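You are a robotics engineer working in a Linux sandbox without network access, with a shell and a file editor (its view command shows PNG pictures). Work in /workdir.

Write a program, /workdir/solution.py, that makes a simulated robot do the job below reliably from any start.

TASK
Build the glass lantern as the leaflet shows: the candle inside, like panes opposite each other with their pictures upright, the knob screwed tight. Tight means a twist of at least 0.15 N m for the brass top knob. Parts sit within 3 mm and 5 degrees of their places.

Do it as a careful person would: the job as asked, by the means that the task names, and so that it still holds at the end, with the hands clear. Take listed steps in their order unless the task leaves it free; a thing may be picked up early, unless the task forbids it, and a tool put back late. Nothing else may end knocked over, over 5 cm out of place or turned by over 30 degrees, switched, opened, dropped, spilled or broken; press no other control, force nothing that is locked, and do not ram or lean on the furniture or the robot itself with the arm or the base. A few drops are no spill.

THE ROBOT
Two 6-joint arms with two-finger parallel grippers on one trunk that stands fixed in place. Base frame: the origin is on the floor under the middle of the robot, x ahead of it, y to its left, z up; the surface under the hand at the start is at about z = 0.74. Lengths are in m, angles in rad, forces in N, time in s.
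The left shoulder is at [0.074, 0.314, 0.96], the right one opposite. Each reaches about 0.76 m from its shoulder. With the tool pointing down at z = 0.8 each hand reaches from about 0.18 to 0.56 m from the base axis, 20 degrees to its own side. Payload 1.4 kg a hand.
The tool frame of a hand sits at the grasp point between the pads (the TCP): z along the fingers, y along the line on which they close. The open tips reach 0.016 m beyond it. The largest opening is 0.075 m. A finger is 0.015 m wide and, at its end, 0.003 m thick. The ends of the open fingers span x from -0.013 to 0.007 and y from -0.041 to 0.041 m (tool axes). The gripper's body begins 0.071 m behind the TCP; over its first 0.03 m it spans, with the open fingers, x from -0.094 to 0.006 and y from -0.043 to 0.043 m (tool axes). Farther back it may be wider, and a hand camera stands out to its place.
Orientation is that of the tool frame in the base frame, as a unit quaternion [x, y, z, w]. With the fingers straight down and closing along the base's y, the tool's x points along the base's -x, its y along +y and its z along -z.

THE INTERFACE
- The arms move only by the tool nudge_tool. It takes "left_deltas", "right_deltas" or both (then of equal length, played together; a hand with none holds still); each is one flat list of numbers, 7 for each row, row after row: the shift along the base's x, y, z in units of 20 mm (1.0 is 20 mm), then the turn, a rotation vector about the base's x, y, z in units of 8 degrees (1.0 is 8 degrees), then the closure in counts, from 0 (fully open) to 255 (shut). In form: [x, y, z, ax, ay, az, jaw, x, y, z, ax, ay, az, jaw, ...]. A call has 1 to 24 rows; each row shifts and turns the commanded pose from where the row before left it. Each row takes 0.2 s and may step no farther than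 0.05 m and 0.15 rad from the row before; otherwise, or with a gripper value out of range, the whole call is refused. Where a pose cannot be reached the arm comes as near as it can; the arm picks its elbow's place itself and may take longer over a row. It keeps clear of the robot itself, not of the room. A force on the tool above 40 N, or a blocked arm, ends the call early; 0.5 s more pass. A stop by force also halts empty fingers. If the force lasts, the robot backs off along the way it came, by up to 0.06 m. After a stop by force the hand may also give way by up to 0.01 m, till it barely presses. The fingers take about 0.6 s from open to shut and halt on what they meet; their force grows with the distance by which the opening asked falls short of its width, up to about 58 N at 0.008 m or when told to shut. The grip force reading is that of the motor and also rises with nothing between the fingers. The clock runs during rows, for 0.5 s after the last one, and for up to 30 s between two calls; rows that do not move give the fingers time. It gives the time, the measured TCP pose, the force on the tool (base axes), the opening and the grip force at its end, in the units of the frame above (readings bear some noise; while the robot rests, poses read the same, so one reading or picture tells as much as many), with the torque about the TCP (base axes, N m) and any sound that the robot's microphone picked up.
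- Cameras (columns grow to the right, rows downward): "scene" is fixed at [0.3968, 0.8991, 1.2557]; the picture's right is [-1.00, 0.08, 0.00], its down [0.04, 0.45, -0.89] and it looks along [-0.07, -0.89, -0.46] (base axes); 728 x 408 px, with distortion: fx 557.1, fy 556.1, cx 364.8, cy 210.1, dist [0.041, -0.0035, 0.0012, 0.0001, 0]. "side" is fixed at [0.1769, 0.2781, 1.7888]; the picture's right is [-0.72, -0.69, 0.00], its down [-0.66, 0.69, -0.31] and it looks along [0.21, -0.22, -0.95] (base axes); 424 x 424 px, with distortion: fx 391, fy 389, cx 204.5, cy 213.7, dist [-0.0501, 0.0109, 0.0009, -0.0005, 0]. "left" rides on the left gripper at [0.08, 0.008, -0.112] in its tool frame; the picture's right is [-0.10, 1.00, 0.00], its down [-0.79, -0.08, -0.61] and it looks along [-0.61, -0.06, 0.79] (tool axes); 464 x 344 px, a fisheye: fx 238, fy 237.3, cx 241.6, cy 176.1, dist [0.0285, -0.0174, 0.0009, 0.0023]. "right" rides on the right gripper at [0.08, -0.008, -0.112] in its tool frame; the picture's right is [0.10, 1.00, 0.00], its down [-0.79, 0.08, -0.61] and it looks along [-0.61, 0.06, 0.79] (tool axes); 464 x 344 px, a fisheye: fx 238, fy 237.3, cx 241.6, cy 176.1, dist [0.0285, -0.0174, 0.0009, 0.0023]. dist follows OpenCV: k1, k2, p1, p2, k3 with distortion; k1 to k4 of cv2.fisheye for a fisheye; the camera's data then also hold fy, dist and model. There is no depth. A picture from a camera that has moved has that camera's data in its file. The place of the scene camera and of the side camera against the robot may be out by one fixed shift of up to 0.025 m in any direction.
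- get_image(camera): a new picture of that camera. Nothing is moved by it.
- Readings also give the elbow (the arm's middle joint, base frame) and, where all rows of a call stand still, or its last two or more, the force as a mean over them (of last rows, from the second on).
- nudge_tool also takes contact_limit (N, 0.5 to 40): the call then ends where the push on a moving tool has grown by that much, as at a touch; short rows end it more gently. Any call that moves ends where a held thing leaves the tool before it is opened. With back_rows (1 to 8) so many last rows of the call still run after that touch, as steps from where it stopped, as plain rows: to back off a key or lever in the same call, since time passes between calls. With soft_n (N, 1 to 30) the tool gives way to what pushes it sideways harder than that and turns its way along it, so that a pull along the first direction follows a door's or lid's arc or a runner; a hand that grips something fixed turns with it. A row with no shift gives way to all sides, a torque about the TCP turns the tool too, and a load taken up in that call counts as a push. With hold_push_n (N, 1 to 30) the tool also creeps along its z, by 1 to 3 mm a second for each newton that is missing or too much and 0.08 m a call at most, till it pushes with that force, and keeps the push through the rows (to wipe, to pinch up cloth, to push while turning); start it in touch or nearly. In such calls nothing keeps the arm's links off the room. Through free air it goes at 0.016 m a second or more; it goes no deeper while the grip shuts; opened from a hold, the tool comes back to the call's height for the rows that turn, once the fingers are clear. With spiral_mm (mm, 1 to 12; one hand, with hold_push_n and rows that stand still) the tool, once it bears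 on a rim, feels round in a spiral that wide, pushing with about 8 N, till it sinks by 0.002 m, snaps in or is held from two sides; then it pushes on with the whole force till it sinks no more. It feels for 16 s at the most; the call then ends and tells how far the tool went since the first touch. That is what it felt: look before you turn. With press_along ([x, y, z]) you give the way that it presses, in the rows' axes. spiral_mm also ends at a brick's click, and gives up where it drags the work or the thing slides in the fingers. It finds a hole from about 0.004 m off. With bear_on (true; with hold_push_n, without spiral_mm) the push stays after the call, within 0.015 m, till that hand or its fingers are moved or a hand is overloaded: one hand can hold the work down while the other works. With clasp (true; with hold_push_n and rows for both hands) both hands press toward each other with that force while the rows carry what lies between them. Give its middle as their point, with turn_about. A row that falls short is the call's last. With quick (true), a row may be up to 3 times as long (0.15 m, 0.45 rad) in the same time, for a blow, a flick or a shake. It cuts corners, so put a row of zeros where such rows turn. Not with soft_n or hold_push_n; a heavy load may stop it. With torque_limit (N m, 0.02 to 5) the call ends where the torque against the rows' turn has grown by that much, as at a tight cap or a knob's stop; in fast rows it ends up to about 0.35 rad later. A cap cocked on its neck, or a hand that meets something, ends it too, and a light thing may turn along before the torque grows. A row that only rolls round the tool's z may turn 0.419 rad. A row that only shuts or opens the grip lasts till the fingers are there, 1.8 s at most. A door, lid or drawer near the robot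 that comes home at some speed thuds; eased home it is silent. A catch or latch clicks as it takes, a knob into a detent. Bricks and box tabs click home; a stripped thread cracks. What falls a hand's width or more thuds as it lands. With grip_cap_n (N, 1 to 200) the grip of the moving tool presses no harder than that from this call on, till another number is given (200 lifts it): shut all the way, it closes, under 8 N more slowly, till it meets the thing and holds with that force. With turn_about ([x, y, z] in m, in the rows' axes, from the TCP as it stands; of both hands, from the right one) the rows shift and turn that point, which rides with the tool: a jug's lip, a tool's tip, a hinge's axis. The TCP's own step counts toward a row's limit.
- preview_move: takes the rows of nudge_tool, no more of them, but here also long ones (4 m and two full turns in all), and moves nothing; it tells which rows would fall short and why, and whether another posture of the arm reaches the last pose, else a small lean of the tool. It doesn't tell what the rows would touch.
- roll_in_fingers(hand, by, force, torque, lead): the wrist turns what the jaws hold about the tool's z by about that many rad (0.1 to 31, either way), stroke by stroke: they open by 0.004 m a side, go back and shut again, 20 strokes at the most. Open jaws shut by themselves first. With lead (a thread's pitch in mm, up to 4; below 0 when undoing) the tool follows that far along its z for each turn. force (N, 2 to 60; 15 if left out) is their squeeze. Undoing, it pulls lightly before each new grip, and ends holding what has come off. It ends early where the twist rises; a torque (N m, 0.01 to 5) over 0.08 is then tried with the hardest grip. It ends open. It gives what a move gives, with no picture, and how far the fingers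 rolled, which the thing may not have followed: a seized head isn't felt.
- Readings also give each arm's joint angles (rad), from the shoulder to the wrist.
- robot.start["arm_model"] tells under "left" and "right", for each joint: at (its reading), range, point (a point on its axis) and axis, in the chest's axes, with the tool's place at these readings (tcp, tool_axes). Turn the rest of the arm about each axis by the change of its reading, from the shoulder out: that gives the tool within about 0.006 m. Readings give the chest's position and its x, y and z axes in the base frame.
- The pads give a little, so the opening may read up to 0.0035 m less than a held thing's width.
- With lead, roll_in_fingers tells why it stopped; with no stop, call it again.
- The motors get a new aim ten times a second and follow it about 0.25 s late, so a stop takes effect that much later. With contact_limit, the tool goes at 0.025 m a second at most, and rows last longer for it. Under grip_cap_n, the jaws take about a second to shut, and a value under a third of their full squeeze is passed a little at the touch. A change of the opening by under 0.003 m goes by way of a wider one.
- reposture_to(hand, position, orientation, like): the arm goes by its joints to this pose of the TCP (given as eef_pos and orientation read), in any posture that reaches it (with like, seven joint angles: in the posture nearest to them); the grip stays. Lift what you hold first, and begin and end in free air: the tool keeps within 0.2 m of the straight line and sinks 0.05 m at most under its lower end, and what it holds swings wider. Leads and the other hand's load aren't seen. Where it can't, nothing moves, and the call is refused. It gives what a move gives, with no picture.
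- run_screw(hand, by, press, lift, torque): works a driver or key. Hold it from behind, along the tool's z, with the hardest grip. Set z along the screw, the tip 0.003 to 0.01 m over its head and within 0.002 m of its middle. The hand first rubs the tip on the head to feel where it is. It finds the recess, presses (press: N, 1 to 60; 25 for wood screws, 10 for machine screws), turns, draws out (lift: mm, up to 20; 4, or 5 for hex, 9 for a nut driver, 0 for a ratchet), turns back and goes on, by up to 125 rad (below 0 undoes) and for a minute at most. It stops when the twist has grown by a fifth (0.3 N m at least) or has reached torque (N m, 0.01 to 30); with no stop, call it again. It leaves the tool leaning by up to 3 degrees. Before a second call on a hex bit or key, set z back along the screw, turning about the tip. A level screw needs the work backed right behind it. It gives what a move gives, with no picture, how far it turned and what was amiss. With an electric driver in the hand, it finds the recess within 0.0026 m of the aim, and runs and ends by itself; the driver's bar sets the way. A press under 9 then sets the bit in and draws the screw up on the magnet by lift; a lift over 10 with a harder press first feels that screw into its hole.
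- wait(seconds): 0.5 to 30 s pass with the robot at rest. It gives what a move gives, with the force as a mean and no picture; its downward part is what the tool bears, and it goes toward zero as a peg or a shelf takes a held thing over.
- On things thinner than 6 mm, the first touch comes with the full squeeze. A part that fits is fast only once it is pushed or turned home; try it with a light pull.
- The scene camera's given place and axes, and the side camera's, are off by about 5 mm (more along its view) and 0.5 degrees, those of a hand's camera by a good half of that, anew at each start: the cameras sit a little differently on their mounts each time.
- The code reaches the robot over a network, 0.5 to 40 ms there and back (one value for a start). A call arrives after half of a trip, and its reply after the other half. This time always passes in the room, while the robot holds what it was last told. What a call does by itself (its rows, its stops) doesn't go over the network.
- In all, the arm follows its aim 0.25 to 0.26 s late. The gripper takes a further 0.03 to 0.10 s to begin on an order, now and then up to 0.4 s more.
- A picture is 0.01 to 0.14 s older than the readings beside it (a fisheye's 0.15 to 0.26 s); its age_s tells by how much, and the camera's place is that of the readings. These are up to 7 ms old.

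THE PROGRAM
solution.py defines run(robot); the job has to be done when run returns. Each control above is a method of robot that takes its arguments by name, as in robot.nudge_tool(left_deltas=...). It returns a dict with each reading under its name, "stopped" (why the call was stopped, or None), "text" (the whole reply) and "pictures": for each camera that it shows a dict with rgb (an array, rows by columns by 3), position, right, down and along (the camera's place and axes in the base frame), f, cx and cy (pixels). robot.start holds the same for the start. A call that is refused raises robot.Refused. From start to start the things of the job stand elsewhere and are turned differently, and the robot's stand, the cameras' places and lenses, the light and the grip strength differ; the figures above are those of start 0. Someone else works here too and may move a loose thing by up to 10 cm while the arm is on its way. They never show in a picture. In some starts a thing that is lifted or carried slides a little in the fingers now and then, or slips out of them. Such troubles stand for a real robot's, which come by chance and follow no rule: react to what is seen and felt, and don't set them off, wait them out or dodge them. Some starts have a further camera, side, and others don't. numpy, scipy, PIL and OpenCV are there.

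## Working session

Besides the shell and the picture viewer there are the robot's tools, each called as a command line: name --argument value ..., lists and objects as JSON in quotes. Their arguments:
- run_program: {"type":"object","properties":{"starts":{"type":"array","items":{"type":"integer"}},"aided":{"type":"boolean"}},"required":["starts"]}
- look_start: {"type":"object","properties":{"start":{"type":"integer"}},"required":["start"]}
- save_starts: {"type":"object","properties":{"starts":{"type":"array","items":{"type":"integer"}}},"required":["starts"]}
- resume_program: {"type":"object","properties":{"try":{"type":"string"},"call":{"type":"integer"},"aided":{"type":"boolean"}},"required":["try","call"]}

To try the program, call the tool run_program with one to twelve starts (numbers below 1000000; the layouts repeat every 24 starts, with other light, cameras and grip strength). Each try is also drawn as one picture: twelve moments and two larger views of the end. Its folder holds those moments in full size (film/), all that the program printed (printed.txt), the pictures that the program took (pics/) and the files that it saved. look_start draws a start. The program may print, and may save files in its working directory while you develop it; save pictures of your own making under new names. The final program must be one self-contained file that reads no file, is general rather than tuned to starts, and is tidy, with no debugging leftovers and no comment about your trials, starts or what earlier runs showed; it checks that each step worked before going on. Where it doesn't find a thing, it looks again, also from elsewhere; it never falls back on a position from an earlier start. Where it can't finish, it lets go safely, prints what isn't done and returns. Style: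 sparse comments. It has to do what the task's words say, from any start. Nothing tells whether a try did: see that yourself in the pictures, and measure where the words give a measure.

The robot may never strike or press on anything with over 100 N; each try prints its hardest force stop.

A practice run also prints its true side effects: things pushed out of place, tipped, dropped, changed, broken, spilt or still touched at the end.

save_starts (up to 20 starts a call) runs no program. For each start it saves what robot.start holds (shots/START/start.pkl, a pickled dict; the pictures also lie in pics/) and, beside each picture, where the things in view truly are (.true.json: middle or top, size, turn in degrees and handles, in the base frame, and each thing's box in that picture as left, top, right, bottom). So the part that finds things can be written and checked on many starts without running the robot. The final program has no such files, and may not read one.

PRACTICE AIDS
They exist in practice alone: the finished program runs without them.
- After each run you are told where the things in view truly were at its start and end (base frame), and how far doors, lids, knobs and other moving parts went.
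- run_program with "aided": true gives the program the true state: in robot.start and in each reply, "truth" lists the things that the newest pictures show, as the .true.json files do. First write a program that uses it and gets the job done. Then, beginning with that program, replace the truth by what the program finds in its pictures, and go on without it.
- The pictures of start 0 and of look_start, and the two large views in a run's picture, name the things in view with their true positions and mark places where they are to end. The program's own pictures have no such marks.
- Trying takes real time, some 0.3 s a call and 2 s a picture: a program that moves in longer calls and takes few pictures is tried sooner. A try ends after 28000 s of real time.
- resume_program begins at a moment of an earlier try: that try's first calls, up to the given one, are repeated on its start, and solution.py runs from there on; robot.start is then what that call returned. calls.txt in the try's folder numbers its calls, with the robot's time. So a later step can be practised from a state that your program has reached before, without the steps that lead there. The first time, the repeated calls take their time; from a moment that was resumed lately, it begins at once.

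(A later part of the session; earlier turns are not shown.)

```bash
cd /workdir; cat src/e_calib.py src/f_find.py
```

```text
# ---------------------------------------------------------------- calibration

class Calibration:
    """Least squares for both arms' errors and the poses of the things that they have sighted."""

    def __init__(self, arms):
        self.arms, self.marks, self.sightings = arms, [], []
        self.cov = np.diag(np.tile(ERROR_SPREAD, 2) ** 2)

    def terms(self, view, mark, seen, noise):
        """Error of one sighting, its slopes against all unknowns, and its covariance."""
        arm, W = view.arm, self.marks[mark][0]
        points, axes, tool = chain(arm.side, arm.true(view.q))
        back, tool = adjoint(inv(W)), arm.frame @ tool
        joints = adjoint(inv(W) @ arm.frame) @ np.c_[np.cross(points, axes), axes].T
        points, axes, home = chain(arm.side, arm.home)
        offsets = joints - back[:, :3] @ np.cross(axes, home[:3, 3] - points).T
        J, first = np.zeros((6, 48 + 6 * len(self.marks))), 24 * self.arms.index(arm)
        J[:, first:first + 24] = np.c_[offsets, joints * sag_torques(arm.side, view.q), back @ adjoint(tool), back @ adjoint(shift(*arm.middle))]
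        J[:, 48 + 6 * mark:54 + 6 * mark] = -np.eye(6)
        error = untwist(inv(W) @ tool @ twist(arm.errors[12:18]) @ arm.mount @ seen)
        return error, J, noise + 0.0012 ** 2 * joints @ joints.T

    def add(self, view, thing, fit):
        """Takes in a sighting; a thing that is not where it was counts as a new mark."""
        seen = inv(view.pose) @ fit.pose
        noise = np.linalg.inv(fit.info + 1e-2 * np.eye(6))
        if thing.mark is not None:
            turn = inv(fit.pose) @ aligned(fit.pose, self.marks[thing.mark][0], 4)
            seen, noise = seen @ turn, adjoint(inv(turn)) @ noise @ adjoint(inv(turn)).T
            error, J, cov = self.terms(view, thing.mark, seen, noise)
            if error @ np.linalg.solve(cov + J @ self.cov @ J.T + np.diag([1e-3] * 3 + [5e-3] * 3) ** 2, error) > 40:
                thing.mark = None
        if thing.mark is None:
            thing.mark = len(self.marks)
            self.marks.append([view.pose @ seen, thing.shape is PLINTH])
        self.sightings.append((view, thing.mark, seen, noise))
        for _ in range(2):
            self.improve()
        thing.pose = self.marks[thing.mark][0]

    def improve(self):
        H = np.diag(np.r_[np.tile(ERROR_SPREAD, 2) ** -2, np.ones(6 * len(self.marks))])
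        b = H @ np.r_[USUAL_ERRORS - self.arms[0].errors, USUAL_ERRORS - self.arms[1].errors, np.zeros(6 * len(self.marks))]
        for k, (W, on_table) in enumerate(self.marks):
            if on_table:
                index, weight = 48 + 6 * k + np.array([2, 3, 4]), np.array([0.0005, 0.002, 0.002]) ** -2
                H[index, index] += weight
                b[index] += weight * [TABLE - W[2, 3], -W[2, 1], W[2, 0]]
        for sighting in self.sightings:
            error, J, cov = self.terms(*sighting)
            weight = np.linalg.inv(cov)
            weight /= 1 + (error @ weight @ error / 30 if sighting is not self.sightings[-1] else 0)
            H += J.T @ weight @ J
            b -= J.T @ weight @ error
        self.cov = np.linalg.inv(H)
        step = self.cov @ b
        for arm, part in zip(self.arms, step[:48].reshape(2, 24)):
            arm.set_errors(arm.errors + part)
        for mark, part in zip(self.marks, step[48:].reshape(-1, 6)):
            mark[0] = mark[0] @ twist(part)


# ---------------------------------------------------------------- finding things

class Thing:
    def __init__(self, name, shape, T=None):
        self.name, self.shape, self.pose = name, shape, T
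        self.mark = self.seat = None
        self.play, self.lost, self.done = np.eye(4), False, False

    def lose(self, how):
        self.seat, self.play, self.lost, self.done = None, np.eye(4), True, False
        raise Trouble('the %s %s' % (self.name, how))

    @property
    def middle(self):
        return apply(self.pose, self.shape.middle)

    def distance(self, points):
        local = apply(inv(self.pose), np.atleast_2d(points))
        return np.min([solid.distance(local) for solid in self.shape.solids], 0)


def grid(half, step):
    line = np.arange(-round(half / step), round(half / step) + 1) * step
    return np.array(list(itertools.product(line, line, [0])))


def blobs(views, colour, height, size, count, depth=(0.15, 0.75)):
    """The places on a level plane where the views show the most distinct patches of this colour and size."""
    xs, ys = np.arange(*depth, 0.005), np.arange(-0.72, 0.7, 0.005)
    cells = np.stack(np.meshgrid(xs, ys, [height], indexing='ij'), -1).reshape(len(xs), len(ys), 3)
    total, weight = np.zeros((2, len(xs), len(ys)))
    for view in views:
        seen = view.sees(cells.reshape(-1, 3)).reshape(total.shape) / (0.3 + norm(cells - view.eye, axis=2)) ** 4
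        total += seen * view.sample(view.mask(colour), view.project(cells))
        weight += seen
    inner, outer = (cv2.GaussianBlur(total, (0, 0), s) / (cv2.GaussianBlur(weight, (0, 0), s) + 1) for s in (60 * size, 160 * size))
    contrast = inner - outer
    peaks = np.argwhere((contrast >= cv2.dilate(contrast, np.ones((5, 5)))) & (contrast > 0.04))
    return [cells[i, j] for i, j in sorted(peaks, key=lambda p: -contrast[tuple(p)])[:count]]


def filling(views, shape, T, shifts=np.zeros((1, 3)), others=()):
    """How well the shape's colour fills it in all views; middling where none of them tells."""
    scores, shown = np.moveaxis([view.fill(shape, T, shifts, others) for view in views], 1, 0)
    return ((scores * shown).sum(0) + 0.04) / (shown.sum(0) + 0.1)


def showing(views, shape, T, count, others=(), least=0.5):
    """The views that show the shape best."""
    shown = [view.fill(shape, T, np.zeros((1, 3)), others)[1][0] for view in views]
    order = np.argsort([-part ** 2 / norm(view.eye - T[:3, 3]) for part, view in zip(shown, views)])
    return [views[i] for i in order[:count] if shown[i] > least]


def rest_spread(shape, T):
    """How closely a resting part's pose is known beforehand; panes lean in their slots."""
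    if lean(T) < 0.08:
        return [0.004, 0.004, 2e-4, 0.03 if shape in PANES else 0.006, 0.006, 0.05]
    return [0.004, 0.004, 0.002, 0.03, 0.03, 0.05]


def search(views, shape, guesses, half, spread, others=()):
    """The best fit among some guesses, each of which may be off sideways by up to half; upright is likelier than lying."""
    found = []
    for T in guesses:
        for shifts in (grid(half, half / 4), grid(half / 4, half / 8)):
            scores = filling(views, shape, T, shifts, others) - 0.01 * norm(shifts, axis=1) / half
            T = shift(*shifts[scores.argmax()]) @ T
        found.append((scores.max(), T))
    stances = collections.defaultdict(list)
    for _, T in sorted(found, key=lambda item: -item[0]):
        stances[np.searchsorted([0.08, 1], lean(T))].append(T)
    starts = guesses[:1] + [T for kind in stances.values() for T in kind[:2]]
    fits = [Fit(views, shape, T, spread or rest_spread(shape, T), 8, others) for T in starts]
    for fit in fits:
        fit.fill = filling(views, shape, fit.pose, others=others)[0]
        fit.score = fit.match * max(fit.fill, 0) * (1 - 0.1 * lean(fit.pose))
    return max(fits, key=lambda fit: fit.score)


def yaws(place, foot):
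    return [pose(rz(a), [*place[:2], foot]) for a in np.arange(6) * np.pi / 12]


def lying(shape):
    return pose(ry(np.pi / 2), shape.bounds[1][0] * Z) @ shift(*-shape.middle)


def end_for_end(shape):
    return pose(rx(np.pi), 2 * shape.middle)


def resting(shape, place, slabs):
    """The ways in which a part may rest at a place: on the table, on a slab, across its edge or on its side."""
    if shape in (PLINTH, ROOF):
        return yaws(place, TABLE + 0.012 * (shape is ROOF))
    height, foot = shape.bounds[1][2], shape.hull[shape.hull[:, 2] < 1e-4, 0].max()
    levels, found = {TABLE: 1}, []  # with the room that each leaves around the place
    for slab in sorted(slabs, key=lambda slab: slab.pose[2, 3]):
        local, half = apply(inv(slab.pose), place)[:2], slab.shape.solids[0].points.max(0)
        beyond, top, floor = abs(local) - half[:2], slab.pose[2, 3] + half[2], max(levels, key=levels.get)
        gap = norm(beyond.clip(0)) + min(beyond.max(), 0)
        if shape.folds > 4 and -0.008 < gap < foot + 0.012:
            way = np.sign(local) * (beyond.clip(0) if gap > 0 else beyond == beyond.max())
            tilt = np.arcsin(np.clip((top - floor) / (foot + np.clip(gap - 0.15 * height, 0, foot)), 0, 0.7))
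            R = rz(heading(slab.pose) + np.arctan2(way[1], way[0])) @ ry(tilt)
            found.append(pose(R, [*(place - R[:, 2] * height / 2)[:2], floor + foot * np.sin(tilt)]))
        levels = {**{z: min(room, gap) for z, room in levels.items()}, top: foot - gap}
    for z, room in levels.items():
        level = shift(*place[:2], z)
        found += [level] * int(shape.folds > 4 and room > foot - 0.012)
        if shape in (KNOB, CANDLE, POST) and room > min(0, max(levels.values()) - 1e-6):
            found += [level @ S @ lying(shape) for S in turns(12 if shape is KNOB else 24)[:12]]
    return found


def wick_up(views, T):
    """A lying candle's pose, or the same end for end, whichever has the thin line of the wick at its top."""
    def wick_shows(U):
        wick, total = np.outer(np.linspace(0.0385, 0.0415, 4), Z), 0
        for view in views:
            seen = view.sees(apply(U, wick)) & CANDLE.unhidden(wick, apply(inv(U), view.eye))
            lines = [cv2.morphologyEx(view.rgb[..., 1], kind, np.ones((5, 5))) for kind in (cv2.MORPH_BLACKHAT, cv2.MORPH_TOPHAT)]
            lines = cv2.dilate(np.maximum(*lines), np.ones((3, 3)))
            total += (view.sample(lines, view.project(apply(U, wick))[None])[0] * seen).sum()
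        return total

    return max((T, T @ end_for_end(CANDLE)), key=wick_shows)


def sight_slab(view, shape, place, half):
    """The plinth or the roof near a place, in a view whose pose is known only roughly."""
    return search([view], shape, resting(shape, place, ()), half, [0.02] * 3 + [0.1] * 3)


def find_part(views, shape, others, slabs, depth):
    """The best fit of a part anywhere on the table, or None."""
    size, fits = max(0.025, 2 * shape.bounds[1][0]), []
    places = blobs(views, shape.colour, TABLE + 0.02, size, 12, depth) * (shape not in PANES)
    for place in [p for p in places if all(thing.distance(p) > 0.004 for thing in others)][:4]:
        near = showing(views, shape, shift(*place[:2], TABLE + 0.006), 4, others)
        if near:
            spread = [0.004, 0.004, 0.002, 0.1, 0.1, 0.1] if shape is ROOF else None
            fits.append(search(near, shape, resting(shape, place, slabs), 0.01 + 0.05 * np.ptp(shape.hull, axis=0).max(), spread, others))
            if fits[-1].score > 0.45:
                break
    return max(fits, key=lambda fit: fit.score, default=None)


def find_boards(views):
    """The rack on the left and the plain board on the right."""
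    found = []
    for shape, place in zip((RACK, BOARD), sorted(blobs(views, 'board', TABLE + 0.015, 0.25, 2), key=lambda p: -p[1])):
        T = shift(*place[:2], TABLE)
        near = showing(views, shape, T, 5, least=0.3)
        found.append(search(near, shape, [T @ pose(rz(a)) for a in rad([-6, 0, 6])], 0.06, [0.01, 0.01, 0.002, 0.003, 0.003, 0.05]))
    return found
```

```bash
cd /workdir; cat src/g_bench.py
```

```text
# ---------------------------------------------------------------- the bench

# Hand poses: the arm's inward swing, radius, height, and the hand's inward turn, outward tilt and roll (degrees).
SURVEY = [(-25, 0.28, 0.97, 0, -10, 0), (-15, 0.44, 0.96, 0, 20, 0), (0, 0.36, 0.96, 50, 0, 0), (15, 0.44, 0.96, 0, 20, 0),
          (20, 0.26, 0.97, 0, -10, 0), (42, 0.46, 0.96, 0, 25, 0), (45, 0.4, 0.96, -60, 10, -20), (50, 0.36, 0.96, 40, -10, 20)]
PARKED = (-45, 0.2, 0.98, 0, 0, 0)
RACK_ROW = (-0.096, -0.032, 0.032, 0.096)


def spot(arm, swing, radius, height, turn, tilt, roll):
    a = -arm.side * rad(swing)
    R = rz(a - arm.side * rad(turn)) @ ry(-rad(tilt)) @ rx(arm.side * rad(roll)) @ DOWN
    return pose(R, [0.06 + radius * np.cos(a), 0.3 * arm.side + radius * np.sin(a), height])


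def fixture(name, *bodies):
    shape = Shape(None, 1)
    shape.solids = [Solid(points) for points in bodies]
    return Thing(name, shape, np.eye(4))


class Hand:
    """Points that stand for a hand and what it holds, each with the room that it needs."""

    def __init__(self, jaw, shape=None, grip=None):
        fine = [FINGER_RIND[s] + s * jaw / 2 * Y for s in (-1, 1)] + ([apply(grip, shape.rind)] if shape else [])
        self.points = np.vstack(fine + [HAND_RIND])
        self.room = np.r_[np.zeros(sum(map(len, fine))), np.full(len(HAND_RIND), 0.005), np.full(4, 0.05)]


class Bench:
    """Both arms, what they know of the things on the table, and their ways among them."""

    def __init__(self, robot):
        self.robot, self.random = robot, np.random.default_rng(0)
        self.left, self.right = self.arms = Arm(robot, 'left'), Arm(robot, 'right')
        self.left.other, self.right.other = self.right, self.left
        self.calibration, self.surveyed, self.placed = None, False, False
        self.things, self.boards = [], []
        self.fixtures = [fixture('trunk', corners((-0.3, -0.425, 0.79), (0.155, 0.425, 0.85)), corners((-0.2, -0.1, 0.8), (0.1, 0.1, 1.5)))]

    # ---- moving

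    def limbs(self, arm, q):
        joints = apply(arm.frame, chain(arm.side, q + arm.errors[:6])[0])
        return np.array([joints[2] + t * (joints[3] - joints[2]) for t in (0.5, 0.75, 1)] + [joints[4]])

    def clearance(self, arm, q, hand, skip=None, alone=True):
        """The least gap, up to 3 cm, between the arm at these joint readings and anything else; alone, the other arm is parked."""
        points = np.vstack([apply(arm.tool(q), hand.points), self.limbs(arm, q)])
        joints, _, tool = chain(arm.side, q)
        own = norm(np.linspace(joints[1], joints[2], 12) - apply(tool, CAMERA.centre), axis=1).min() - 0.066
        least = min(0.03, own, (points[:, 2] - hand.room).min() - TABLE)
        low, high = points[:-4].min(0) - 0.04, points[:-4].max(0) + 0.04
        for thing in self.things + self.boards + self.fixtures:
            box = apply(thing.pose, thing.shape.hull)
            if thing not in (skip, arm.held) and (box.min(0) < high).all() and (box.max(0) > low).all():
                least = min(least, (thing.distance(points) - hand.room).min())
        other = arm.other
        if not alone and norm(other.tool()[:3, 3] - (low + high) / 2) < 0.5:
            bulk = np.vstack([self.limbs(other, other.q), apply(other.tool(), np.array([[-0.05, 0, -0.11], [0.06, 0, -0.12], [0, 0, -0.03]]))])
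            least = min(least, (norm(points[:, None] - bulk, axis=2).min(1) - hand.room).min() - 0.07)
        return least

    @staticmethod
    def steps(arm, a, b, stride):
        A, M, B = (chain(arm.side, q)[2] for q in (a, (a + b) / 2, b))
        length = norm((A - M)[:3, 3]) + norm((B - M)[:3, 3])
        count = int(max(length / stride, norm(b - a) / (3 * stride))) + 1
        return [a + (b - a) * (k + 1) / count for k in range(count)]

    def route(self, arm, goal):
        """Joint readings to pass through so that nothing is touched."""
        hand = Hand(max(arm.opening, arm.jaw), arm.held and arm.held.shape, arm.grip)
        ends = [(q, self.clearance(arm, q, hand, alone=False) - 0.002) for q in (arm.q, goal)]

        def clear(q):
            return self.clearance(arm, q, hand, alone=False) > min([0.02] + [gap + 0.04 * max(0, norm(q - end) - 0.04) for end, gap in ends])

        def free(a, b):
            steps = self.steps(arm, a, b, 0.012)
            return all(clear(steps[k]) for k in self.random.permutation(len(steps)))

        if free(arm.q, goal):
            return [goal]
        trees = [[arm.q]], [[goal]]
        for k in range(600):
            own, other = trees[k % 2], trees[1 - k % 2]
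            centre = arm.q + (goal - arm.q) * self.random.uniform() if k % 3 else own[0][0]
            q = np.clip(centre + self.random.normal(0, 0.12 + k / 1200, 6) - [0, 0.08, 0.08, -0.1, 0, 0], LOWEST + [0.05, 0.05, 0.25, 0.05, 0.05, 0.05], HIGHEST - 0.05)
            nearest = min(own, key=lambda way: norm(way[-1] - q))
            if clear(q) and free(nearest[-1], q):
                own.append(nearest + [q])
                for way in sorted(other, key=lambda way: norm(way[-1] - q))[:2]:
                    if free(q, way[-1]):
                        way = (own[-1] + way[::-1])[::-1 if k % 2 else 1]
                        for i in range(len(way) - 2, 0, -1):
                            way = way[:i] + way[i + 1:] if free(way[i - 1], way[i + 1]) else way
                        return way[1:]
        raise Trouble('no free way for the %s arm' % arm.name)

    def travel(self, arm, T, alone=True):
        goal = arm.solve(T)
        if leeway(goal) < -0.03:
            raise Trouble('out of reach for the %s arm' % arm.name)
        if alone and not arm.other.parked:
            self.park(arm.other)
        arm.parked, way = False, [arm.q] + self.route(arm, goal)
        path = []
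        for a, b in zip(way, way[1:]):
            path += self.steps(arm, a, b, 0.02 if arm.held else 0.035) + [b]
        if not arm.follow(path):
            raise Trouble('the %s arm was stopped on its way' % arm.name)

    def park(self, arm):
        self.travel(arm, spot(arm, *PARKED), alone=False)
        arm.parked = True

    # ---- looking

    def others(self, thing):
        return [other for other in self.things + self.boards[:1] if other is not thing and norm(other.middle - thing.middle) < 0.3]

    def slabs(self):
        """The flat things on which a part may lie."""
        return self.boards + [thing for thing in (self.plinth, self.roof) if thing.seat is None]

    def viewpoints(self, arm, things, distances, rises, worth=lambda way: 1):
        """Hand poses from which the things show well, the best first; worth rates the direction towards the camera."""
        centre, found = np.mean([thing.middle for thing in things], 0), []
        homeward = np.arctan2(0.3 * arm.side - centre[1], 0.06 - centre[0])
        marks = [(apply(thing.pose, thing.shape.rind[::len(thing.shape.rind) // 25]), self.others(thing)) for thing in things]
        for swing, rise, distance in itertools.product(rad(np.arange(-90, 91, 18)), rad(rises), distances):
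            way = rz(homeward + swing) @ ry(-rise) @ X
            eye, shown = centre + distance * way, None
            for roll in rad([0, -45, 45, -90, 90]):
                R = rot(roll * way) @ rz(homeward + swing + np.pi) @ ry(rise - rad(73)) @ DOWN
                T = pose(R, eye - R @ arm.mount[:3, 3])
                q = arm.solve(T)
                if leeway(q) > 0.05:
                    shown = shown or [~hidden(points, eye, others) for points, others in marks]
                    view = arm.foresee(q)
                    seen = [(view.sees(points) & free).mean() for (points, _), free in zip(marks, shown)]
                    found.append(((min(seen) + np.mean(seen)) * worth(way) / np.sqrt(distance) - abs(roll) / 30, T))
        hand = Hand(FULL_OPENING, arm.held and arm.held.shape, arm.grip)
        return (T for _, T in sorted(found, key=lambda item: -item[0]) if self.clearance(arm, arm.solve(T), hand) > 0.02)

    def look_at(self, arm, things, distance, count):
        """Pictures of the things from different sides."""
        views, tried, arm.jaw = [], [], arm.jaw if arm.held else FULL_OPENING
        for T in self.viewpoints(arm, things, (distance, 1.2 * distance), (40, 55, 70), lambda way: 1 + way[2] / 2):
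            if all(norm((T @ arm.mount)[:3, 3] - eye) > 0.3 * distance for eye in tried):
                tried.append((T @ arm.mount)[:3, 3])
                with contextlib.suppress(Trouble):
                    self.travel(arm, T)
                    views.append(arm.look())
                if len(views) == count or len(tried) > count + 3:
                    break
        return views

    def nearest_arm(self, thing):
        return min((arm for arm in self.arms if not arm.held), key=lambda arm: norm(arm.middle - thing.middle))

    def resight(self, thing, views, half=0.008):
        """Refits a loose thing near its known place; tells whether it is there."""
        shape, others = thing.shape, self.others(thing)
        starts = [levelled(thing.pose) if lean(thing.pose) < 0.08 and shape not in PANES else thing.pose]
        starts += resting(shape, thing.middle, self.slabs()) if shape.folds > 4 and len(views) > 1 else []
        fit = search(views, shape, starts, half, None, others) if views else None
        if not fit or fit.score < 0.25:
            return False
        found = wick_up(views, fit.pose) if shape is CANDLE and lean(fit.pose) > 1 and len(views) > 1 else fit.pose
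        thing.pose, thing.lost = aligned(found, thing.pose, shape.folds), False
        return True

    def inspect(self, thing):
        return self.resight(thing, self.look_at(self.nearest_arm(thing), [thing], 0.13 + 0.5 * norm(np.ptp(thing.shape.hull, axis=0)), 2))

    def sweep(self, arm):
        """Pictures of the arm's side of the table, from new places each time."""
        jitter, views, arm.jaw, arm.swept = arm.swept, [], FULL_OPENING, True
        for place in SURVEY:
            T = spot(arm, *place + jitter * self.random.uniform(-1, 1, 6) * [8, 0.02, 0, 10, 0, 0])
            if self.clearance(arm, arm.solve(T), Hand(FULL_OPENING)) > 0.02 and leeway(arm.solve(T)) > -0.03:
                with contextlib.suppress(Trouble):
                    self.travel(arm, T)
                    views.append(arm.look())
        return views

    def locate(self, thing, views):
        """Searches the views for a thing that may lie anywhere; tells whether something like it shows."""
        others = [other for other in self.things if other is not thing and not other.lost]
        fit = find_part(views, thing.shape, others, self.slabs(), self.depth)
        if fit and fit.score > 0.15:
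            thing.pose = fit.pose
        return bool(fit and fit.score > 0.15)

    def refit_boards(self, views):
        """Follows the boards, and with the rack what stands in it."""
        for board in self.boards:
            near = showing(views, board.shape, board.pose, 4, least=0.3)
            fit = near and search(near, board.shape, [board.pose], 0.11, [0.01, 0.01, 0.001, 0.003, 0.003, 0.1])
            if fit and fit.score > 0.3:
                for thing in self.posts + self.panes:
                    if thing.seat is None and lean(thing.pose) < 0.2 and board.distance(thing.pose[:3, 3]) < 0.002:
                        thing.pose = fit.pose @ inv(board.pose) @ thing.pose
                board.pose = fit.pose

    def find(self, thing):
        """Looks for a lost thing: near its last place first, then all over the table."""
        views = self.look_at(self.nearest_arm(thing), [thing], 0.27, 3)
        for arm in [None] + [arm for arm in self.arms if not arm.held] * 2:
            views += self.sweep(arm) if arm else []
            self.refit_boards(views)
            if self.resight(thing, showing(views, thing.shape, thing.pose, 3, self.others(thing), 0.3)) and self.inspect(thing):
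                return
            if self.locate(thing, views) and self.inspect(thing):
                return
        thing.lose('cannot be found')

    def calibrate(self, views):
        """Finds the plinth and the roof, and from their sightings the errors of both arms."""
        self.calibration, self.plinth, self.roof, sightings = Calibration(self.arms), Thing('plinth', PLINTH), Thing('roof', ROOF), []
        for arm in self.arms:
            own = [view for view in views if view.arm is arm]
            arm.find_fingers(own[:5])
            arm.tint = table_tint(own)
            for place in blobs(own, 'dark', TABLE + 0.024, 0.14, 3):
                for view in showing(own, PLINTH, shift(*place[:2], TABLE), 5, least=0.7):
                    fits = [(sight_slab(view, thing.shape, place, 0.04), thing) for thing in (self.plinth, self.roof)]
                    fit, thing = max(fits, key=lambda item: item[0].match)
                    if fit.match > 0.78 and fit.count > 200:
                        sightings.append((view, thing, fit))
        for view, thing, fit in sorted(sightings, key=lambda item: (item[1] is self.roof, -item[2].match)):
            if thing.pose is None or norm((fit.pose - thing.pose)[:3, 3]) < 0.1:
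                self.calibration.add(view, thing, fit)
        for view in views:
            view.place()
        if self.plinth.pose is None or self.roof.pose is None:
            raise Trouble('the plinth or the roof does not show')

    def survey(self):
        """Looks over the table with both hands and finds all parts."""
        views = self.sweep(self.left) + self.sweep(self.right)
        self.calibrate(views)
        self.boards = [Thing(name, shape, fit.pose) for name, shape, fit in zip(('rack', 'board'), (RACK, BOARD), find_boards(views))]
        rack = self.boards[0].pose
        self.posts = [Thing('post', POST, rack @ shift(x, -0.08, 0.018)) for x in RACK_ROW]
        self.panes = [Thing('pane', PANES[0], rack @ pose(ry(0.05) @ rz(np.pi / 2), [x, 0.04, 0.006])) for x in RACK_ROW]
        self.things = [self.plinth, self.roof] + self.posts + self.panes
        oranges = []
        for pane in self.panes:
            near = showing(views, pane.shape, pane.pose, 3, self.others(pane), 0.2)
            oranges.append(np.subtract(*[filling(near, shape, pane.pose, others=self.others(pane))[0] for shape in PANES]))
        for k in np.argsort(oranges)[:2]:
            self.panes[k].shape = PANES[1]
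        x, y = rack[0, 3], rack[1, 3] - 0.3
        self.depth = x - 0.21, x + 0.24
        wedge = [(x + dx, y + dy, z) for dx, z in ((0.19, TABLE), (0.39, TABLE), (0.39, 1.01)) for dy in (-0.25, 0.25)]
        self.fixtures[1:] = [fixture('leaflet', wedge)]
        small = [Thing(*kind, shift(x, y, TABLE)) for kind in (('cup', CUP), ('candle', CANDLE), ('cowl', COWL), ('knob', KNOB))]
        self.cup, self.candle, self.cowl, self.knob = small
        for thing in small:
            thing.lost = not self.locate(thing, views)
            self.things.append(thing)
        for thing in sorted(small, key=lambda thing: thing.middle[1]):
            thing.lost = thing.lost or not self.inspect(thing)
        self.surveyed = True
```

```bash
cd /workdir; cat src/h_hands.py
```

```text
# ---------------------------------------------------------------- handling

# Width in the jaws, height of the pads, lowest level for the fingers, the way along which they come and go,
# squeeze, and how far above its seat the part first meets the lantern.
Hold = collections.namedtuple('Hold', 'width height lowest approach force entry')
HOLDS = {
    'plinth': Hold(0.044, 0.02, 0.016, 0.028, 45, 0),
    'cup': Hold(0.052, 0.019, 0.0138, 0.028, 45, 0.012),
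    'candle': Hold(0.0404, 0.03, 0.0235, 0.028, 40, 0.0205),
    'post': Hold(0.018, 0.1, 0, 0.042, 45, 0.011),
    'pane': Hold(0.003, 0.093, 0, 0.042, 50, 0.131),
    'roof': Hold(0.04, 0.022, 0.0145, 0.028, 45, 0.011),
    'cowl': Hold(0.056, 0.006, 0.0015, 0.024, 45, 0.026),
    'knob': Hold(0.028, 0.0195, 0.006, 0.024, 40, 0.004),
}
PITCHES = (0, -10, 10, -20, 20, -30, 30, -40, 40, -50, 50)
ACROSS = (90, -90, 70, -70, 110, -110, 60, -60, 125, -125)  # for parts that lie on their side
WATCHED = ('post', 'pane', 'roof')  # the holding hand's camera shows too little of how these go in
HOVER, LIFT = 0.014, 0.025
FIRM, IN_JAWS = (0.002, 4e-4, 1.5e-4, 0.004, 0.002, 0.004), (0.003, 4e-4, 0.002, 0.005, 0.04, 0.005)
Plan = collections.namedtuple('Plan', 'cost arm grasp lean start end')


def up(height):
    return shift(0, 0, height)


def lifted(T, height):
    """The shift that lifts a thing out of its place: along its axis if it stands, else straight up."""
    return shift(*height * (T[:3, 2] if lean(T) < 0.2 else Z))


def back(T, distance):
    return T @ shift(0, 0, -distance)


def grasps(thing, pitch):
    """Tool poses in the thing's frame, with the jaws closing along its y; a lying part may be taken with the very tips."""
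    hold, R, found = HOLDS[thing.name], ry(rad(pitch)) @ DOWN, []
    for pad in (0.008, 0.012) if lean(thing.pose) > 1 else (0.008,):
        p = hold.height * Z - R @ [-0.002, 0, pad]
        fingers = apply(pose(R, p), FINGER_RIND[1])
        lift = max(0, hold.lowest - fingers[abs(fingers[:, 0]) < thing.shape.bounds[1][0] + 0.008, 2].min()) * (pitch in PITCHES)
        if thing.name == 'pane':  # the fingers have to fit between the posts
            found += [pose(R, p - (0.022 + 0.00085 * pitch) * X)] * (-40 <= pitch <= 0)
        elif lift < 0.01:
            found += [pose(R, p + [0, y, lift]) for y in ((-0.048, 0.048) if thing.shape is PLINTH else (0,))]
    return found


def squared(grip, grasp):
    """The grip without what the jaws rule out: the part can only slide and pitch between them."""
    return inv(grasp) @ twist(untwist(grasp @ grip) * [1, 0, 1, 0, 1, 0])


def rolled(T):
    """A round part's pose, turned about its axis so that its y is level."""
    return T @ pose(rz(np.arctan2(T[2, 1], T[2, 0])))


def jaws_for(thing, gap):
    return min(FULL_OPENING, HOLDS[thing.name].width + gap)


def stance(thing, angle):
    """The thing's pose once the jaws have shut, and the opening to start from; a pane can be tipped towards the robot in its slot."""
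    level = rz(heading(thing.pose))
    T = pose(level @ rx(rad(angle) * np.sign(level[0, 1])), thing.pose[:3, 3]) if thing.name == 'pane' else thing.pose
    return T, jaws_for(thing, 0.016 + 0.24 * norm((T - thing.pose)[:3, 2]))


class Hands(Bench):
    """Picking parts up and putting them down, by sight."""

    def holder(self, thing):
        return next((arm for arm in self.arms if arm.held is thing), None)

    def rise(self, thing):
        """How far the thing has to be lifted to come free."""
        aboard = thing is not self.plinth and abs(apply(inv(self.plinth.pose), thing.middle)[:2]).max() < 0.07
        return max(LIFT, aboard * (HOLDS[thing.name].entry + HOVER))

    def best_turn(self, arm, thing, T, jaw, grasp, rise):
        """The turn of the thing's pose T that suits the grasp best, and its cost."""
        options, hand, approach = [], Hand(jaw), HOLDS[thing.name].approach
        for S in turns(thing.shape.folds):
            tool = T @ S @ grasp
            q = arm.solve(tool)
            slack = leeway(q)
            if slack > 0.02:
                slack = min(slack, leeway(arm.solve(lifted(T, rise) @ tool)), leeway(arm.solve(back(tool, approach))))
            if slack > 0.02:
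                options.append((0.02 / slack + 0.05 * abs(q[5]) + 2 * abs(tool[2, 1]), T @ S, tool))
        best = np.inf, None
        for cost, U, tool in sorted(options, key=lambda item: item[0]):
            if cost + 0.2 < best[0] and self.clearance(arm, arm.solve(tool), hand, thing) > 0:
                gap = min(self.clearance(arm, arm.solve(P), hand, thing) for P in (up(0.01) @ tool, back(tool, approach)))
                if gap > 0.002 and cost + 0.002 / min(gap, 0.01) < best[0]:
                    best = cost + 0.002 / min(gap, 0.01), U
        return best

    def plan(self, thing, goal, rise, pitches=PITCHES, arms=None):
        """The best way for one arm to take the thing from where it is to the goal, or None."""
        best, hull = Plan(np.inf, *[None] * 5), apply(thing.pose, thing.shape.hull)
        sunk = -min(0, hull[:, 2].min() - TABLE, self.boards[1].distance(hull).min())
        angles = (0, 3, 5, 7) if thing.name == 'pane' else (0,)
        ends = [np.eye(4)] + [end_for_end(POST)] * (thing.shape is POST and lean(thing.pose) > 1)
        for angle, pitch, arm, flip in itertools.product(angles, pitches, arms or self.arms, ends):
            cost, (T, jaw) = abs(pitch) / 60 + angle / 30, stance(thing, angle)
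            T = rolled(T) if thing.shape.folds > 4 and lean(T) > 0.1 else T @ flip
            for grasp in grasps(thing, pitch) if cost + 0.5 < best.cost else ():
                first, start = self.best_turn(arm, thing, up(sunk) @ T, jaw, grasp, self.rise(thing))
                if cost + first < best.cost:
                    last, end = self.best_turn(arm, thing, goal, jaws_for(thing, 0.016), grasp, rise)
                    best = min(best, Plan(cost + first + last, arm, grasp, angle, start, end), key=lambda plan: plan.cost)
        return best if best.arm else None

    @staticmethod
    def close_in(arm, tool, distance):
        """Brings the open fingers along their own direction to this pose."""
        arm.settle(back(tool, distance), 0.0015)
        arm.engaged = True
        arm.settle(back(tool, 0.012), 0.0015)
        arm.slide(tool, 0.004)
        arm.settle(tool)

    def pick(self, thing, plan):
        """Takes the thing as planned, unless it turns out to lie otherwise."""
        arm, hold = plan.arm, HOLDS[thing.name]
        flip = end_for_end(thing.shape) if thing.pose[:3, 2] @ plan.start[:3, 2] < 0 else np.eye(4)
        planned = thing.pose = aligned(thing.pose @ flip, plan.start, thing.shape.folds)
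        tool, arm.jaw = plan.start @ plan.grasp, stance(thing, plan.lean)[1]
        stations = [back(plan.grasp, d) for d in (0.07, 0.055) if leeway(arm.solve(back(tool, d))) > 0.01][:1]
        stations.append(back(plan.grasp, min(0.03, hold.approach)))
        if thing.name == 'pane':  # edge on, it would hardly show
            stations = [shift(0, -0.055 * np.sign(planned[0, 1]), 0) @ back(plan.grasp, hold.approach)]
        for station in stations:
            self.travel(arm, stance(thing, plan.lean)[0] @ station)
            if not self.resight(thing, [arm.look()]):
                thing.lose('is not where it was')
            off = untwist(inv(planned) @ thing.pose)
            if norm(off[:3]) > 0.008 or norm(off[3:]) > 0.15:
                return
        start, arm.jaw = stance(thing, plan.lean)
        tool, lift = start @ plan.grasp, lifted(start, self.rise(thing))
        arm.line(tool, lift @ tool, 0.01)
        if thing.name == 'pane':
            self.travel(arm, back(tool, hold.approach))
        self.close_in(arm, tool, hold.approach if thing.name == 'pane' else 0.024)
        arm.set_jaw(0, grip_cap_n=hold.force)
        arm.set_jaw(0)
        if not -0.0045 < arm.opening - hold.width < 0.003 or arm.opening < 4e-4:
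            self.let_go(arm, jaws_for(thing, 0.03))
            thing.lose('was missed')
        arm.held, arm.plan, arm.grip, arm.width = thing, plan, squared(inv(arm.tool()) @ start, plan.grasp), arm.opening
        if not arm.slide(lift @ arm.tool(), 0.005):
            raise Trouble('the %s could not be lifted' % thing.name)
        if thing.name not in WATCHED:
            self.sight_held(arm, [arm.look()], True)

    def sight_held(self, arm, views, fresh=False):
        """Refits the held part; only a clearly better match, with enough of the part in sight, counts as a slip."""
        thing, tool = arm.held, arm.tool()
        last, start, others = tool @ arm.grip, tool @ squared(arm.grip, arm.plan.grasp), self.others(thing)
        fit = Fit(views, thing.shape, start, IN_JAWS if fresh and len(views) > 1 else FIRM, 4, others, last)
        usual, count = (0, 0) if fresh else (arm.sighted.match, arm.sighted.count)
        if not fresh:
            kept = Fit(views, thing.shape, last, FIXED, 1, others)
            fit = fit if fit.match > max(kept.match + 0.06, 0.75 * usual) and fit.count > 0.55 * count else kept
        if fresh or fit.match < 0.85 * usual:
            slips = [(0, 0, 0), (0.004, 0, 0), (-0.004, 0, 0), (0, 0.005, 0), (0, -0.004, 0), (0, 0, 0.07), (0, 0, -0.07)]
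            slips += [(x, z, a) for x in (-0.006, 0.006) for z in (0, 0.01) for a in (-0.15, 0, 0.15)] * int(fit.match < 0.4)
            seeds = [tool @ twist([x, 0, z, 0, a, 0]) @ arm.grip for x, z, a in slips]
            best = max((Fit(views, thing.shape, start, IN_JAWS, 8, others, seed) for seed in seeds), key=lambda fit: fit.match)
            doubt = 0.07 + 0.6 / np.sqrt(best.count + 1) + 0.4 * min(0.2, norm(untwist(inv(start) @ best.pose)[3:]))
            if best.match > max(fit.match + doubt, 0.75 * usual) and best.count > max(0.7 * fit.count, 0.55 * count):
                fit = best
        if fresh and thing.name in ('post', 'pane'):  # their long edges tell nothing of a slide along them
            best = max((Fit(views, thing.shape, fit.pose @ up(-z), IN_JAWS, 4, others) for z in (0.007, 0.014, 0.021, 0.028)), key=lambda fit: fit.match)
            fit = best if best.match > fit.match + 0.05 and best.count > 0.7 * fit.count and len(views) > 1 else fit
        arm.grip, arm.sighted, thing.pose = inv(tool) @ fit.pose, fit if fresh else arm.sighted, fit.pose
        return fit

    @staticmethod
    def let_go(arm, opening):
        arm.held = None
        arm.set_jaw(opening)
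        ways = [back(arm.tool(), distance) for distance in (0.045, 0.037, 0.03, 0.022, 0.01)]
        arm.slide(next((T for T in ways if leeway(arm.solve(T)) > 0.01), ways[-1]), 0.008)
        arm.engaged = False

    def disengage(self):
        """Takes each hand that holds nothing off whatever its fingers are around."""
        for arm in self.arms:
            if arm.engaged and not arm.held:
                self.let_go(arm, min(FULL_OPENING, arm.opening + 0.014))

    def set_down(self, arm, goal):
        """Puts the held part down on a level surface."""
        thing = arm.held
        self.travel(arm, up(LIFT) @ goal @ inv(arm.grip))
        self.sight_held(arm, [arm.look()], thing.name in WATCHED)
        tool = goal @ inv(arm.grip)
        arm.slide(up(0.008) @ tool)
        arm.settle(up(0.008) @ tool)
        arm.slide(up(-0.003) @ tool, 0.003)
        self.let_go(arm, jaws_for(thing, 0.012))
        thing.pose = goal
        if not self.resight(thing, [arm.look()]):
            thing.lose('is not where it was put')
```

```bash
cd /workdir; cat src/i_fit.py
```

```text
# ---------------------------------------------------------------- fitting parts in

POST_SEATS = [S @ shift(0.05, 0.05, 0.026) for S in turns(4)]
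PANE_SEATS = [S @ shift(0, 0.05, 0.026) for S in turns(4)]
CUP_SEAT, CANDLE_SEAT, ROOF_SEAT, COWL_SEAT, KNOB_SEAT = (up(z) for z in (0.014, 0.0175, 0.146, 0.178, 0.194))
THREAD, PITCH = 0.006, 0.001
TIGHT = 0.23  # N m beyond the running friction, well over the 0.15 asked for
Work = collections.namedtuple('Work', 'match quality parts drift debug')


class Fitter(Hands):
    """Lowering a held part into its seat, steered by what the cameras see of both."""

    work_match, proven = 1, ()

    def seated(self):
        return [thing for thing in self.things if thing.seat is not None]

    def set_plinth(self, T):
        self.plinth.pose = T
        for thing in self.seated():
            thing.pose = T @ thing.seat @ thing.play

    def supports(self, thing, seat):
        """The loose parts of the lantern into or onto which this one goes."""
        if thing.name in ('pane', 'roof'):
            return [post for post in self.seated() if post.name == 'post' and norm((post.seat - seat)[:2, 3]) < 0.08]
        return [self.roof] if thing.name in ('cowl', 'knob') else []

    def target(self, thing, seat):
        """The seat's pose, shifted and turned as the tops of its supports stand."""
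        supports = self.supports(thing, seat)
        if not supports:
            return self.plinth.pose @ seat
        due, found = (np.array([apply(inv(seat) @ part.seat @ (part.play if loose else np.eye(4)), part.shape.bounds[1] * Z)
                                for part in supports]) for loose in (False, True))
        turn = np.cross(due, found - due)[:, 2].sum() / ((due[:, :2] ** 2).sum() + 1e-4)
        return self.plinth.pose @ seat @ pose(rz(turn), (found - due).mean(0) * [1, 1, 0])

    def fit_work(self, views, reach, seed=np.eye(4)):
        """One fit of the lantern and its loose parts; a second view may be out of line with the first."""
        was, centre = self.plinth.pose, self.plinth.middle + 0.1 * Z
        base = Link(blend(was, up(TABLE - was[2, 3]) @ levelled(was), 0.2), [0.002, 0.002, 7e-4, 0.004, 0.004, 0.015], seed @ was)
        parts = {self.plinth: [base]}
        for thing in self.seated():
            if thing.name in ('post', 'roof'):
                parts[thing] = [base, Link(thing.seat @ blend(thing.play, np.eye(4), 0.2), [4e-4, 4e-4, 2e-4, 0.004, 0.004, 0.02])]
        if self.roof in parts and self.cowl.seat is not None:
            parts[self.cowl] = parts[self.roof] + [Link(inv(self.roof.seat) @ self.cowl.seat, [3e-4] * 2 + [1e-4] * 4)]
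        drift = [Link(shift(*centre), [0.002] * 3 + [0.008] * 3), Link(shift(*-centre))]
        sights = [(view, thing.shape, drift * (view is not views[0]) + parts[thing], self.others(thing)) for view in views for thing in parts]
        matches, counts = (values.reshape(len(views), -1) for values in adjust(sights, reach)[:2])
        quality = dict(zip(parts, ((matches * counts).sum(0) + 5) / (counts.sum(0) + 10)))
        return Work((matches * counts).sum() / (counts.sum() + 10), quality, parts, drift[0].pose @ drift[1].pose, (sights, matches, counts))

    def sight_work(self, views, fresh=False):
        """Corrects the lantern's pose by the pictures, from several starts if need be; gives how well its parts show."""
        work = self.fit_work(views, 4)
        if fresh or work.match < 0.85 * self.work_match:
            starts = [(8, np.eye(4))] + [(5, shift(*0.005 * S[:3, 0])) for S in turns(6 * (work.match < 0.7))]
            best = max((self.fit_work(views, *start) for start in starts), key=lambda work: work.match)
            work = best if best.match > work.match + 0.02 else work
            self.work_match = work.match
        self.debug = work.debug
        if max(work.quality[self.plinth], work.quality.get(self.roof, 0)) < 0.45:
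            self.plinth.lose('is not where it was')
        for thing, links in list(work.parts.items())[1:]:
            if work.quality[thing] > 0.4:
                thing.play = functools.reduce(np.matmul, [link.pose for link in links[1:]], inv(thing.seat))
        self.set_plinth(work.parts[self.plinth][0].pose)
        for view in views[1:]:
            view.place(inv(work.drift) @ view.drift)
            view.arm.drift = view.drift
        return work.quality

    def watch(self, holder, seat):
        """Brings the free hand to where it sees the held part and its supports from the side."""
        arm, thing = holder.other, holder.held
        lowest, hover = holder.solve(self.plinth.pose @ seat @ inv(holder.grip)), holder.q
        across, hand = holder.tool()[:3, 1], Hand(FULL_OPENING)
        worth = (lambda way: 1) if thing is self.roof else (lambda way: abs(way @ across))
        arm.jaw, places = FULL_OPENING, self.viewpoints(arm, self.supports(thing, seat) + [thing], (0.24, 0.28, 0.33), (10, 22, 34), worth)
        places = (T for T in places if min([self.clearance(arm, arm.solve(T), hand, alone=False) for holder.q in (lowest, hover)]) > 0.015)
        for T in itertools.islice(places, 5):
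            with contextlib.suppress(Trouble):
                return self.travel(arm, T, alone=False)
        raise Trouble('the %s cannot be watched' % thing.name)

    def offset(self, arm, seat, first=False, fresh=False):
        """Looks at the held part and the lantern; gives how the part lies against its seat."""
        thing = arm.held
        views = [arm.look()] + [arm.other.look() for _ in range(thing.name in WATCHED)]
        quality = self.sight_work(views, first)
        for support in self.supports(thing, seat) if thing is not self.roof else ():
            faint = quality[support] < 0.3 and support not in self.proven
            if faint and filling(views, support.shape, support.pose, others=self.others(support))[0] < 0.35:
                support.lose('does not show in its place')
        if self.sight_held(arm, views, fresh).match < 0.4 and fresh:
            raise Trouble('the %s does not show in the fingers' % thing.name)
        return untwist(inv(self.target(thing, seat)) @ thing.pose)

    def over(self, arm, seat, place):
        """The tool pose that holds the part at a place relative to its seat."""
        return self.target(arm.held, seat) @ shift(*place) @ inv(arm.grip)

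    def align(self, arm, seat, aside):
        """Brings the held part just above its entry, set aside along the line of sight, where the pictures tell least."""
        watched, height = arm.held.name in WATCHED, HOLDS[arm.held.name].entry + 0.005
        self.offset(arm, seat, True, watched)
        miss = aside * unit((inv(self.target(arm.held, seat)) @ arm.tool())[:3, 0] * [1, 1, 0])
        for k in range(4):
            arm.settle(self.over(arm, seat, miss + height * Z), 8e-4, arm.grip[:3, 3])
            off = self.offset(arm, seat, False, watched)
            if norm(off[:2] - miss[:2]) < 0.001 + 1e-4 * k and norm(off[3:]) < 0.012 + 0.003 * k:
                break
        return miss

    def lower(self, arm, seat, miss, attempt):
        """Lowers the held part by stages; tells whether it went home."""
        entry = HOLDS[arm.held.name].entry
        levels = [entry - depth for depth in (0.007, 0.018, 0.07, 0.105) if entry > depth] + [-0.005]
        for level in levels:
            if level < entry - 0.04:  # near their feet the posts cannot give way
                arm.slide(self.plinth.pose @ seat @ up(level) @ inv(arm.grip), 0.004, level < 0, contact_limit=16)
            else:
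                arm.slide(self.over(arm, seat, miss + level * Z), 0.002 if level > entry - 0.02 else 0.004, level != levels[0], contact_limit=16)
            if arm.held is self.knob:
                return self.caught(arm)
            off = self.offset(arm, seat)
            if off[2] < 0.015 < entry - 0.04:  # drawn out again, a pane could take a post along
                return True
            if not -0.0035 < off[2] < max(level + 0.0065, min(0.005, 0.6 * entry + 4e-4 * attempt)) or norm(off[3:5]) > 0.06:
                return False
        return True

    def insert(self, arm, seat):
        """Takes the held part to its seat; tells whether it went home."""
        thing, entry = arm.held, HOLDS[arm.held.name].entry
        places = [self.over(arm, seat, (entry + HOVER + h * (thing.name in WATCHED)) * Z) for h in (0.02, 0.015, 0.01, 0.005, 0)]
        self.travel(arm, next((T for T in places if leeway(arm.solve(T)) > 0.01), places[-1]))  # the part may have slid down
        if thing.name in WATCHED:
            self.watch(arm, seat)
        for attempt, aside in enumerate((0, 0, 0.0012, -0.0012, 0.002, -0.002)):
            miss, home = self.align(arm, seat, aside), False
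            try:
                home = self.lower(arm, seat, miss, attempt)
            finally:
                if arm.held and not home:
                    rise = entry + 0.008 - (inv(self.target(thing, seat)) @ arm.tool(arm.goal) @ arm.grip)[2, 3]
                    arm.slide(shift(*rise * self.plinth.pose[:3, 2]) @ arm.tool(arm.goal), 0.004, loaded=True)
            if home:
                return True
        return False

    def misfit(self, thing, seat, views):
        """How the part lies against a seat, or None if it does not show there."""
        self.sight_work(views)
        due, views = self.target(thing, seat), views[-1:] if thing.name == 'pane' else views
        fit = Fit(views, thing.shape, due, [0.002] * 3 + [0.02] * 3, 5, self.others(thing))
        filled = filling(views, thing.shape, due, others=self.others(thing))[0] > 0.5
        if fit.count and fit.match > (0.2 if filled and thing is self.knob else 0.4):
            return untwist(inv(due) @ fit.pose)
        return np.zeros(6) if filled and thing.name == 'pane' else None

    def sits(self, thing, seat, views=()):
        """Whether a part that no hand holds sits in a seat: by these views, or else as seen from two sides."""
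        slack = THREAD * Z * (thing is self.knob)
        if norm((self.plinth.pose @ seat - thing.pose)[:3, 3]) > 0.01 or self.holder(thing):
            return False
        for again in (False, True):
            views = self.look_at(self.nearest_arm(thing), [thing], 0.2, 2) if again else views
            off = self.misfit(thing, seat, views) if views else None
            if off is not None and norm((abs(off[:3]) - slack).clip(0)) < 0.0025 + 5e-4 * again and norm(off[3:5]) < rad(4 + again):
                return True
        return False

    def leaning_pane(self):
        """A seated pane that has tipped over in the sockets' play, together with its posts, if there is one."""
        def match(pane, angle):
            tipped = self.plinth.pose @ pane.seat @ pose(rx(angle)) @ inv(pane.seat)
            fits = [Fit(views, POST, tipped @ post.seat, [0.001, 0.001, 5e-4, 0.006, 0.006, 0.02], 4, self.others(post))
                    for post in self.supports(pane, pane.seat)]
            return sum(fit.match * fit.count for fit in fits) / (sum(fit.count for fit in fits) + 10)

        views = self.look_at(self.right if self.left.held else self.left, self.posts, 0.24, 2)
        if not views:
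            return None
        self.sight_work(views, True)
        gains = {pane: max(match(pane, angle) for angle in (-0.1, -0.07, 0.07, 0.1)) - match(pane, 0) for pane in self.panes if pane.done}
        return max(gains, key=gains.get) if max(gains.values()) > 0.05 else None

    def true_walls(self):
        """Sets leaning walls upright by closing the fingers loosely around their panes."""
        for _ in range(3 * any(pane.done for pane in self.panes)):
            pane = self.leaning_pane()
            plan = pane and self.plan(pane, pane.pose, 0, arms=[arm for arm in self.arms if not arm.held])
            if not plan:
                return
            arm, tool, distance = plan.arm, self.plinth.pose @ aligned(pane.seat, inv(self.plinth.pose) @ plan.start, 2) @ plan.grasp, HOLDS['pane'].approach
            arm.jaw = 0.045
            self.travel(arm, back(tool, distance))
            self.close_in(arm, tool, distance)
            for opening in (0.025, 0.012, 0.005):
                arm.set_jaw(opening)
            self.let_go(arm, 0.015)

    # ---- the knob

    def caught(self, arm):
        """Whether the knob has taken the thread, so that the roof follows a light pull."""
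        def heights():
            view = arm.look()
            roof = max((Fit([view], ROOF, self.roof.pose, [0.002] * 3 + [0.01] * 3, 4, self.others(self.roof), up(z) @ self.roof.pose)
                        for z in (0, 0.003)), key=lambda fit: fit.match)
            return np.array([arm.tool()[2, 3], roof.pose[2, 3]])

        down, low = arm.tool(arm.goal), heights()
        while (rise := arm.tool()[2, 3] - low[0]) < 0.0025 and arm.tool(arm.goal)[2, 3] < low[0] + 0.008:
            arm.slide(up(max(0.0015, low[0] + 0.002 - arm.tool(arm.goal)[2, 3])) @ arm.tool(arm.goal), 0.003, loaded=True)
        follows = (heights() - low)[1] > 0.5 * rise
        if follows:
            arm.slide(down, 0.003, loaded=True)
        return follows

    def screw(self):
        """Runs the knob down its thread stroke by stroke and tightens it."""
        knob, grasp = self.knob, grasps(self.knob, 0)[0]

        def at(angle):
            return self.target(knob, knob.seat) @ pose(rz(-angle), -5e-4 * Z) @ grasp

        def turn(a, b, step, **options):
            return arm.follow([arm.solve(at(angle)) for angle in np.linspace(a, b, int(abs(b - a) / step) + 2)[1:]], True, **options)

        def nearest():
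            return min(np.linspace(first, last, 100), key=lambda angle: norm(arm.solve(at(angle)) - arm.q))

        arm = self.holder(knob)
        if arm is None:
            arm, knob.seat = max(itertools.product(self.arms, [knob.seat @ S for S in turns(12)]),
                                 key=lambda pair: leeway(pair[0].solve(back(self.plinth.pose @ pair[1] @ grasp, 0.02))))
        first, last = (max([0] + list(itertools.takewhile(lambda a: leeway(arm.solve(at(way * a))) > 0.06, np.arange(0.1, 4, 0.1)))) * way
                       for way in (-1, 1))
        gripping, arm.held, running = arm.held is knob, None, []
        if not gripping:
            arm.jaw = jaws_for(knob, 0.02)
            self.travel(arm, back(at(0), HOLDS['knob'].approach))
            self.sight_work([arm.look()], True)
            self.close_in(arm, at(0), 0.02)
        for _ in range(int(2 * np.pi * THREAD / PITCH * 1.6 / max(last - first, 0.5)) + 2):
            free = not gripping or turn(nearest(), last, 0.08, rest=0, torque_limit=0.12)
            running += [arm.torque[2]] * (free and gripping)
            arm.set_jaw(jaws_for(knob, 0.014))
            turn(nearest(), first, 0.14)
            arm.settle(at(first))
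            off = self.misfit(knob, knob.seat, [arm.look()])
            if off is None:
                self.let_go(arm, FULL_OPENING)
                knob.lose('does not show between the fingers')
            knob.seat = knob.seat @ up(off[2])
            home, gripping, twists = not free and knob.seat[2, 3] < KNOB_SEAT[2, 3] + 0.0018, True, [0]
            arm.settle(at(first))
            arm.set_jaw(0, grip_cap_n=50 if home else 20)
            for angle in np.arange(first, min(last, first + 1.2), 0.04) if home else ():
                turn(angle, angle + 0.04, 0.04, rest=3)
                twists.append(arm.torque[2] - np.median(running or [0.05]))
                if np.mean(twists[-2:]) > TIGHT:
                    return self.let_go(arm, jaws_for(knob, 0.02))
        self.let_go(arm, FULL_OPENING)
        raise Trouble('the knob does not come tight')
```

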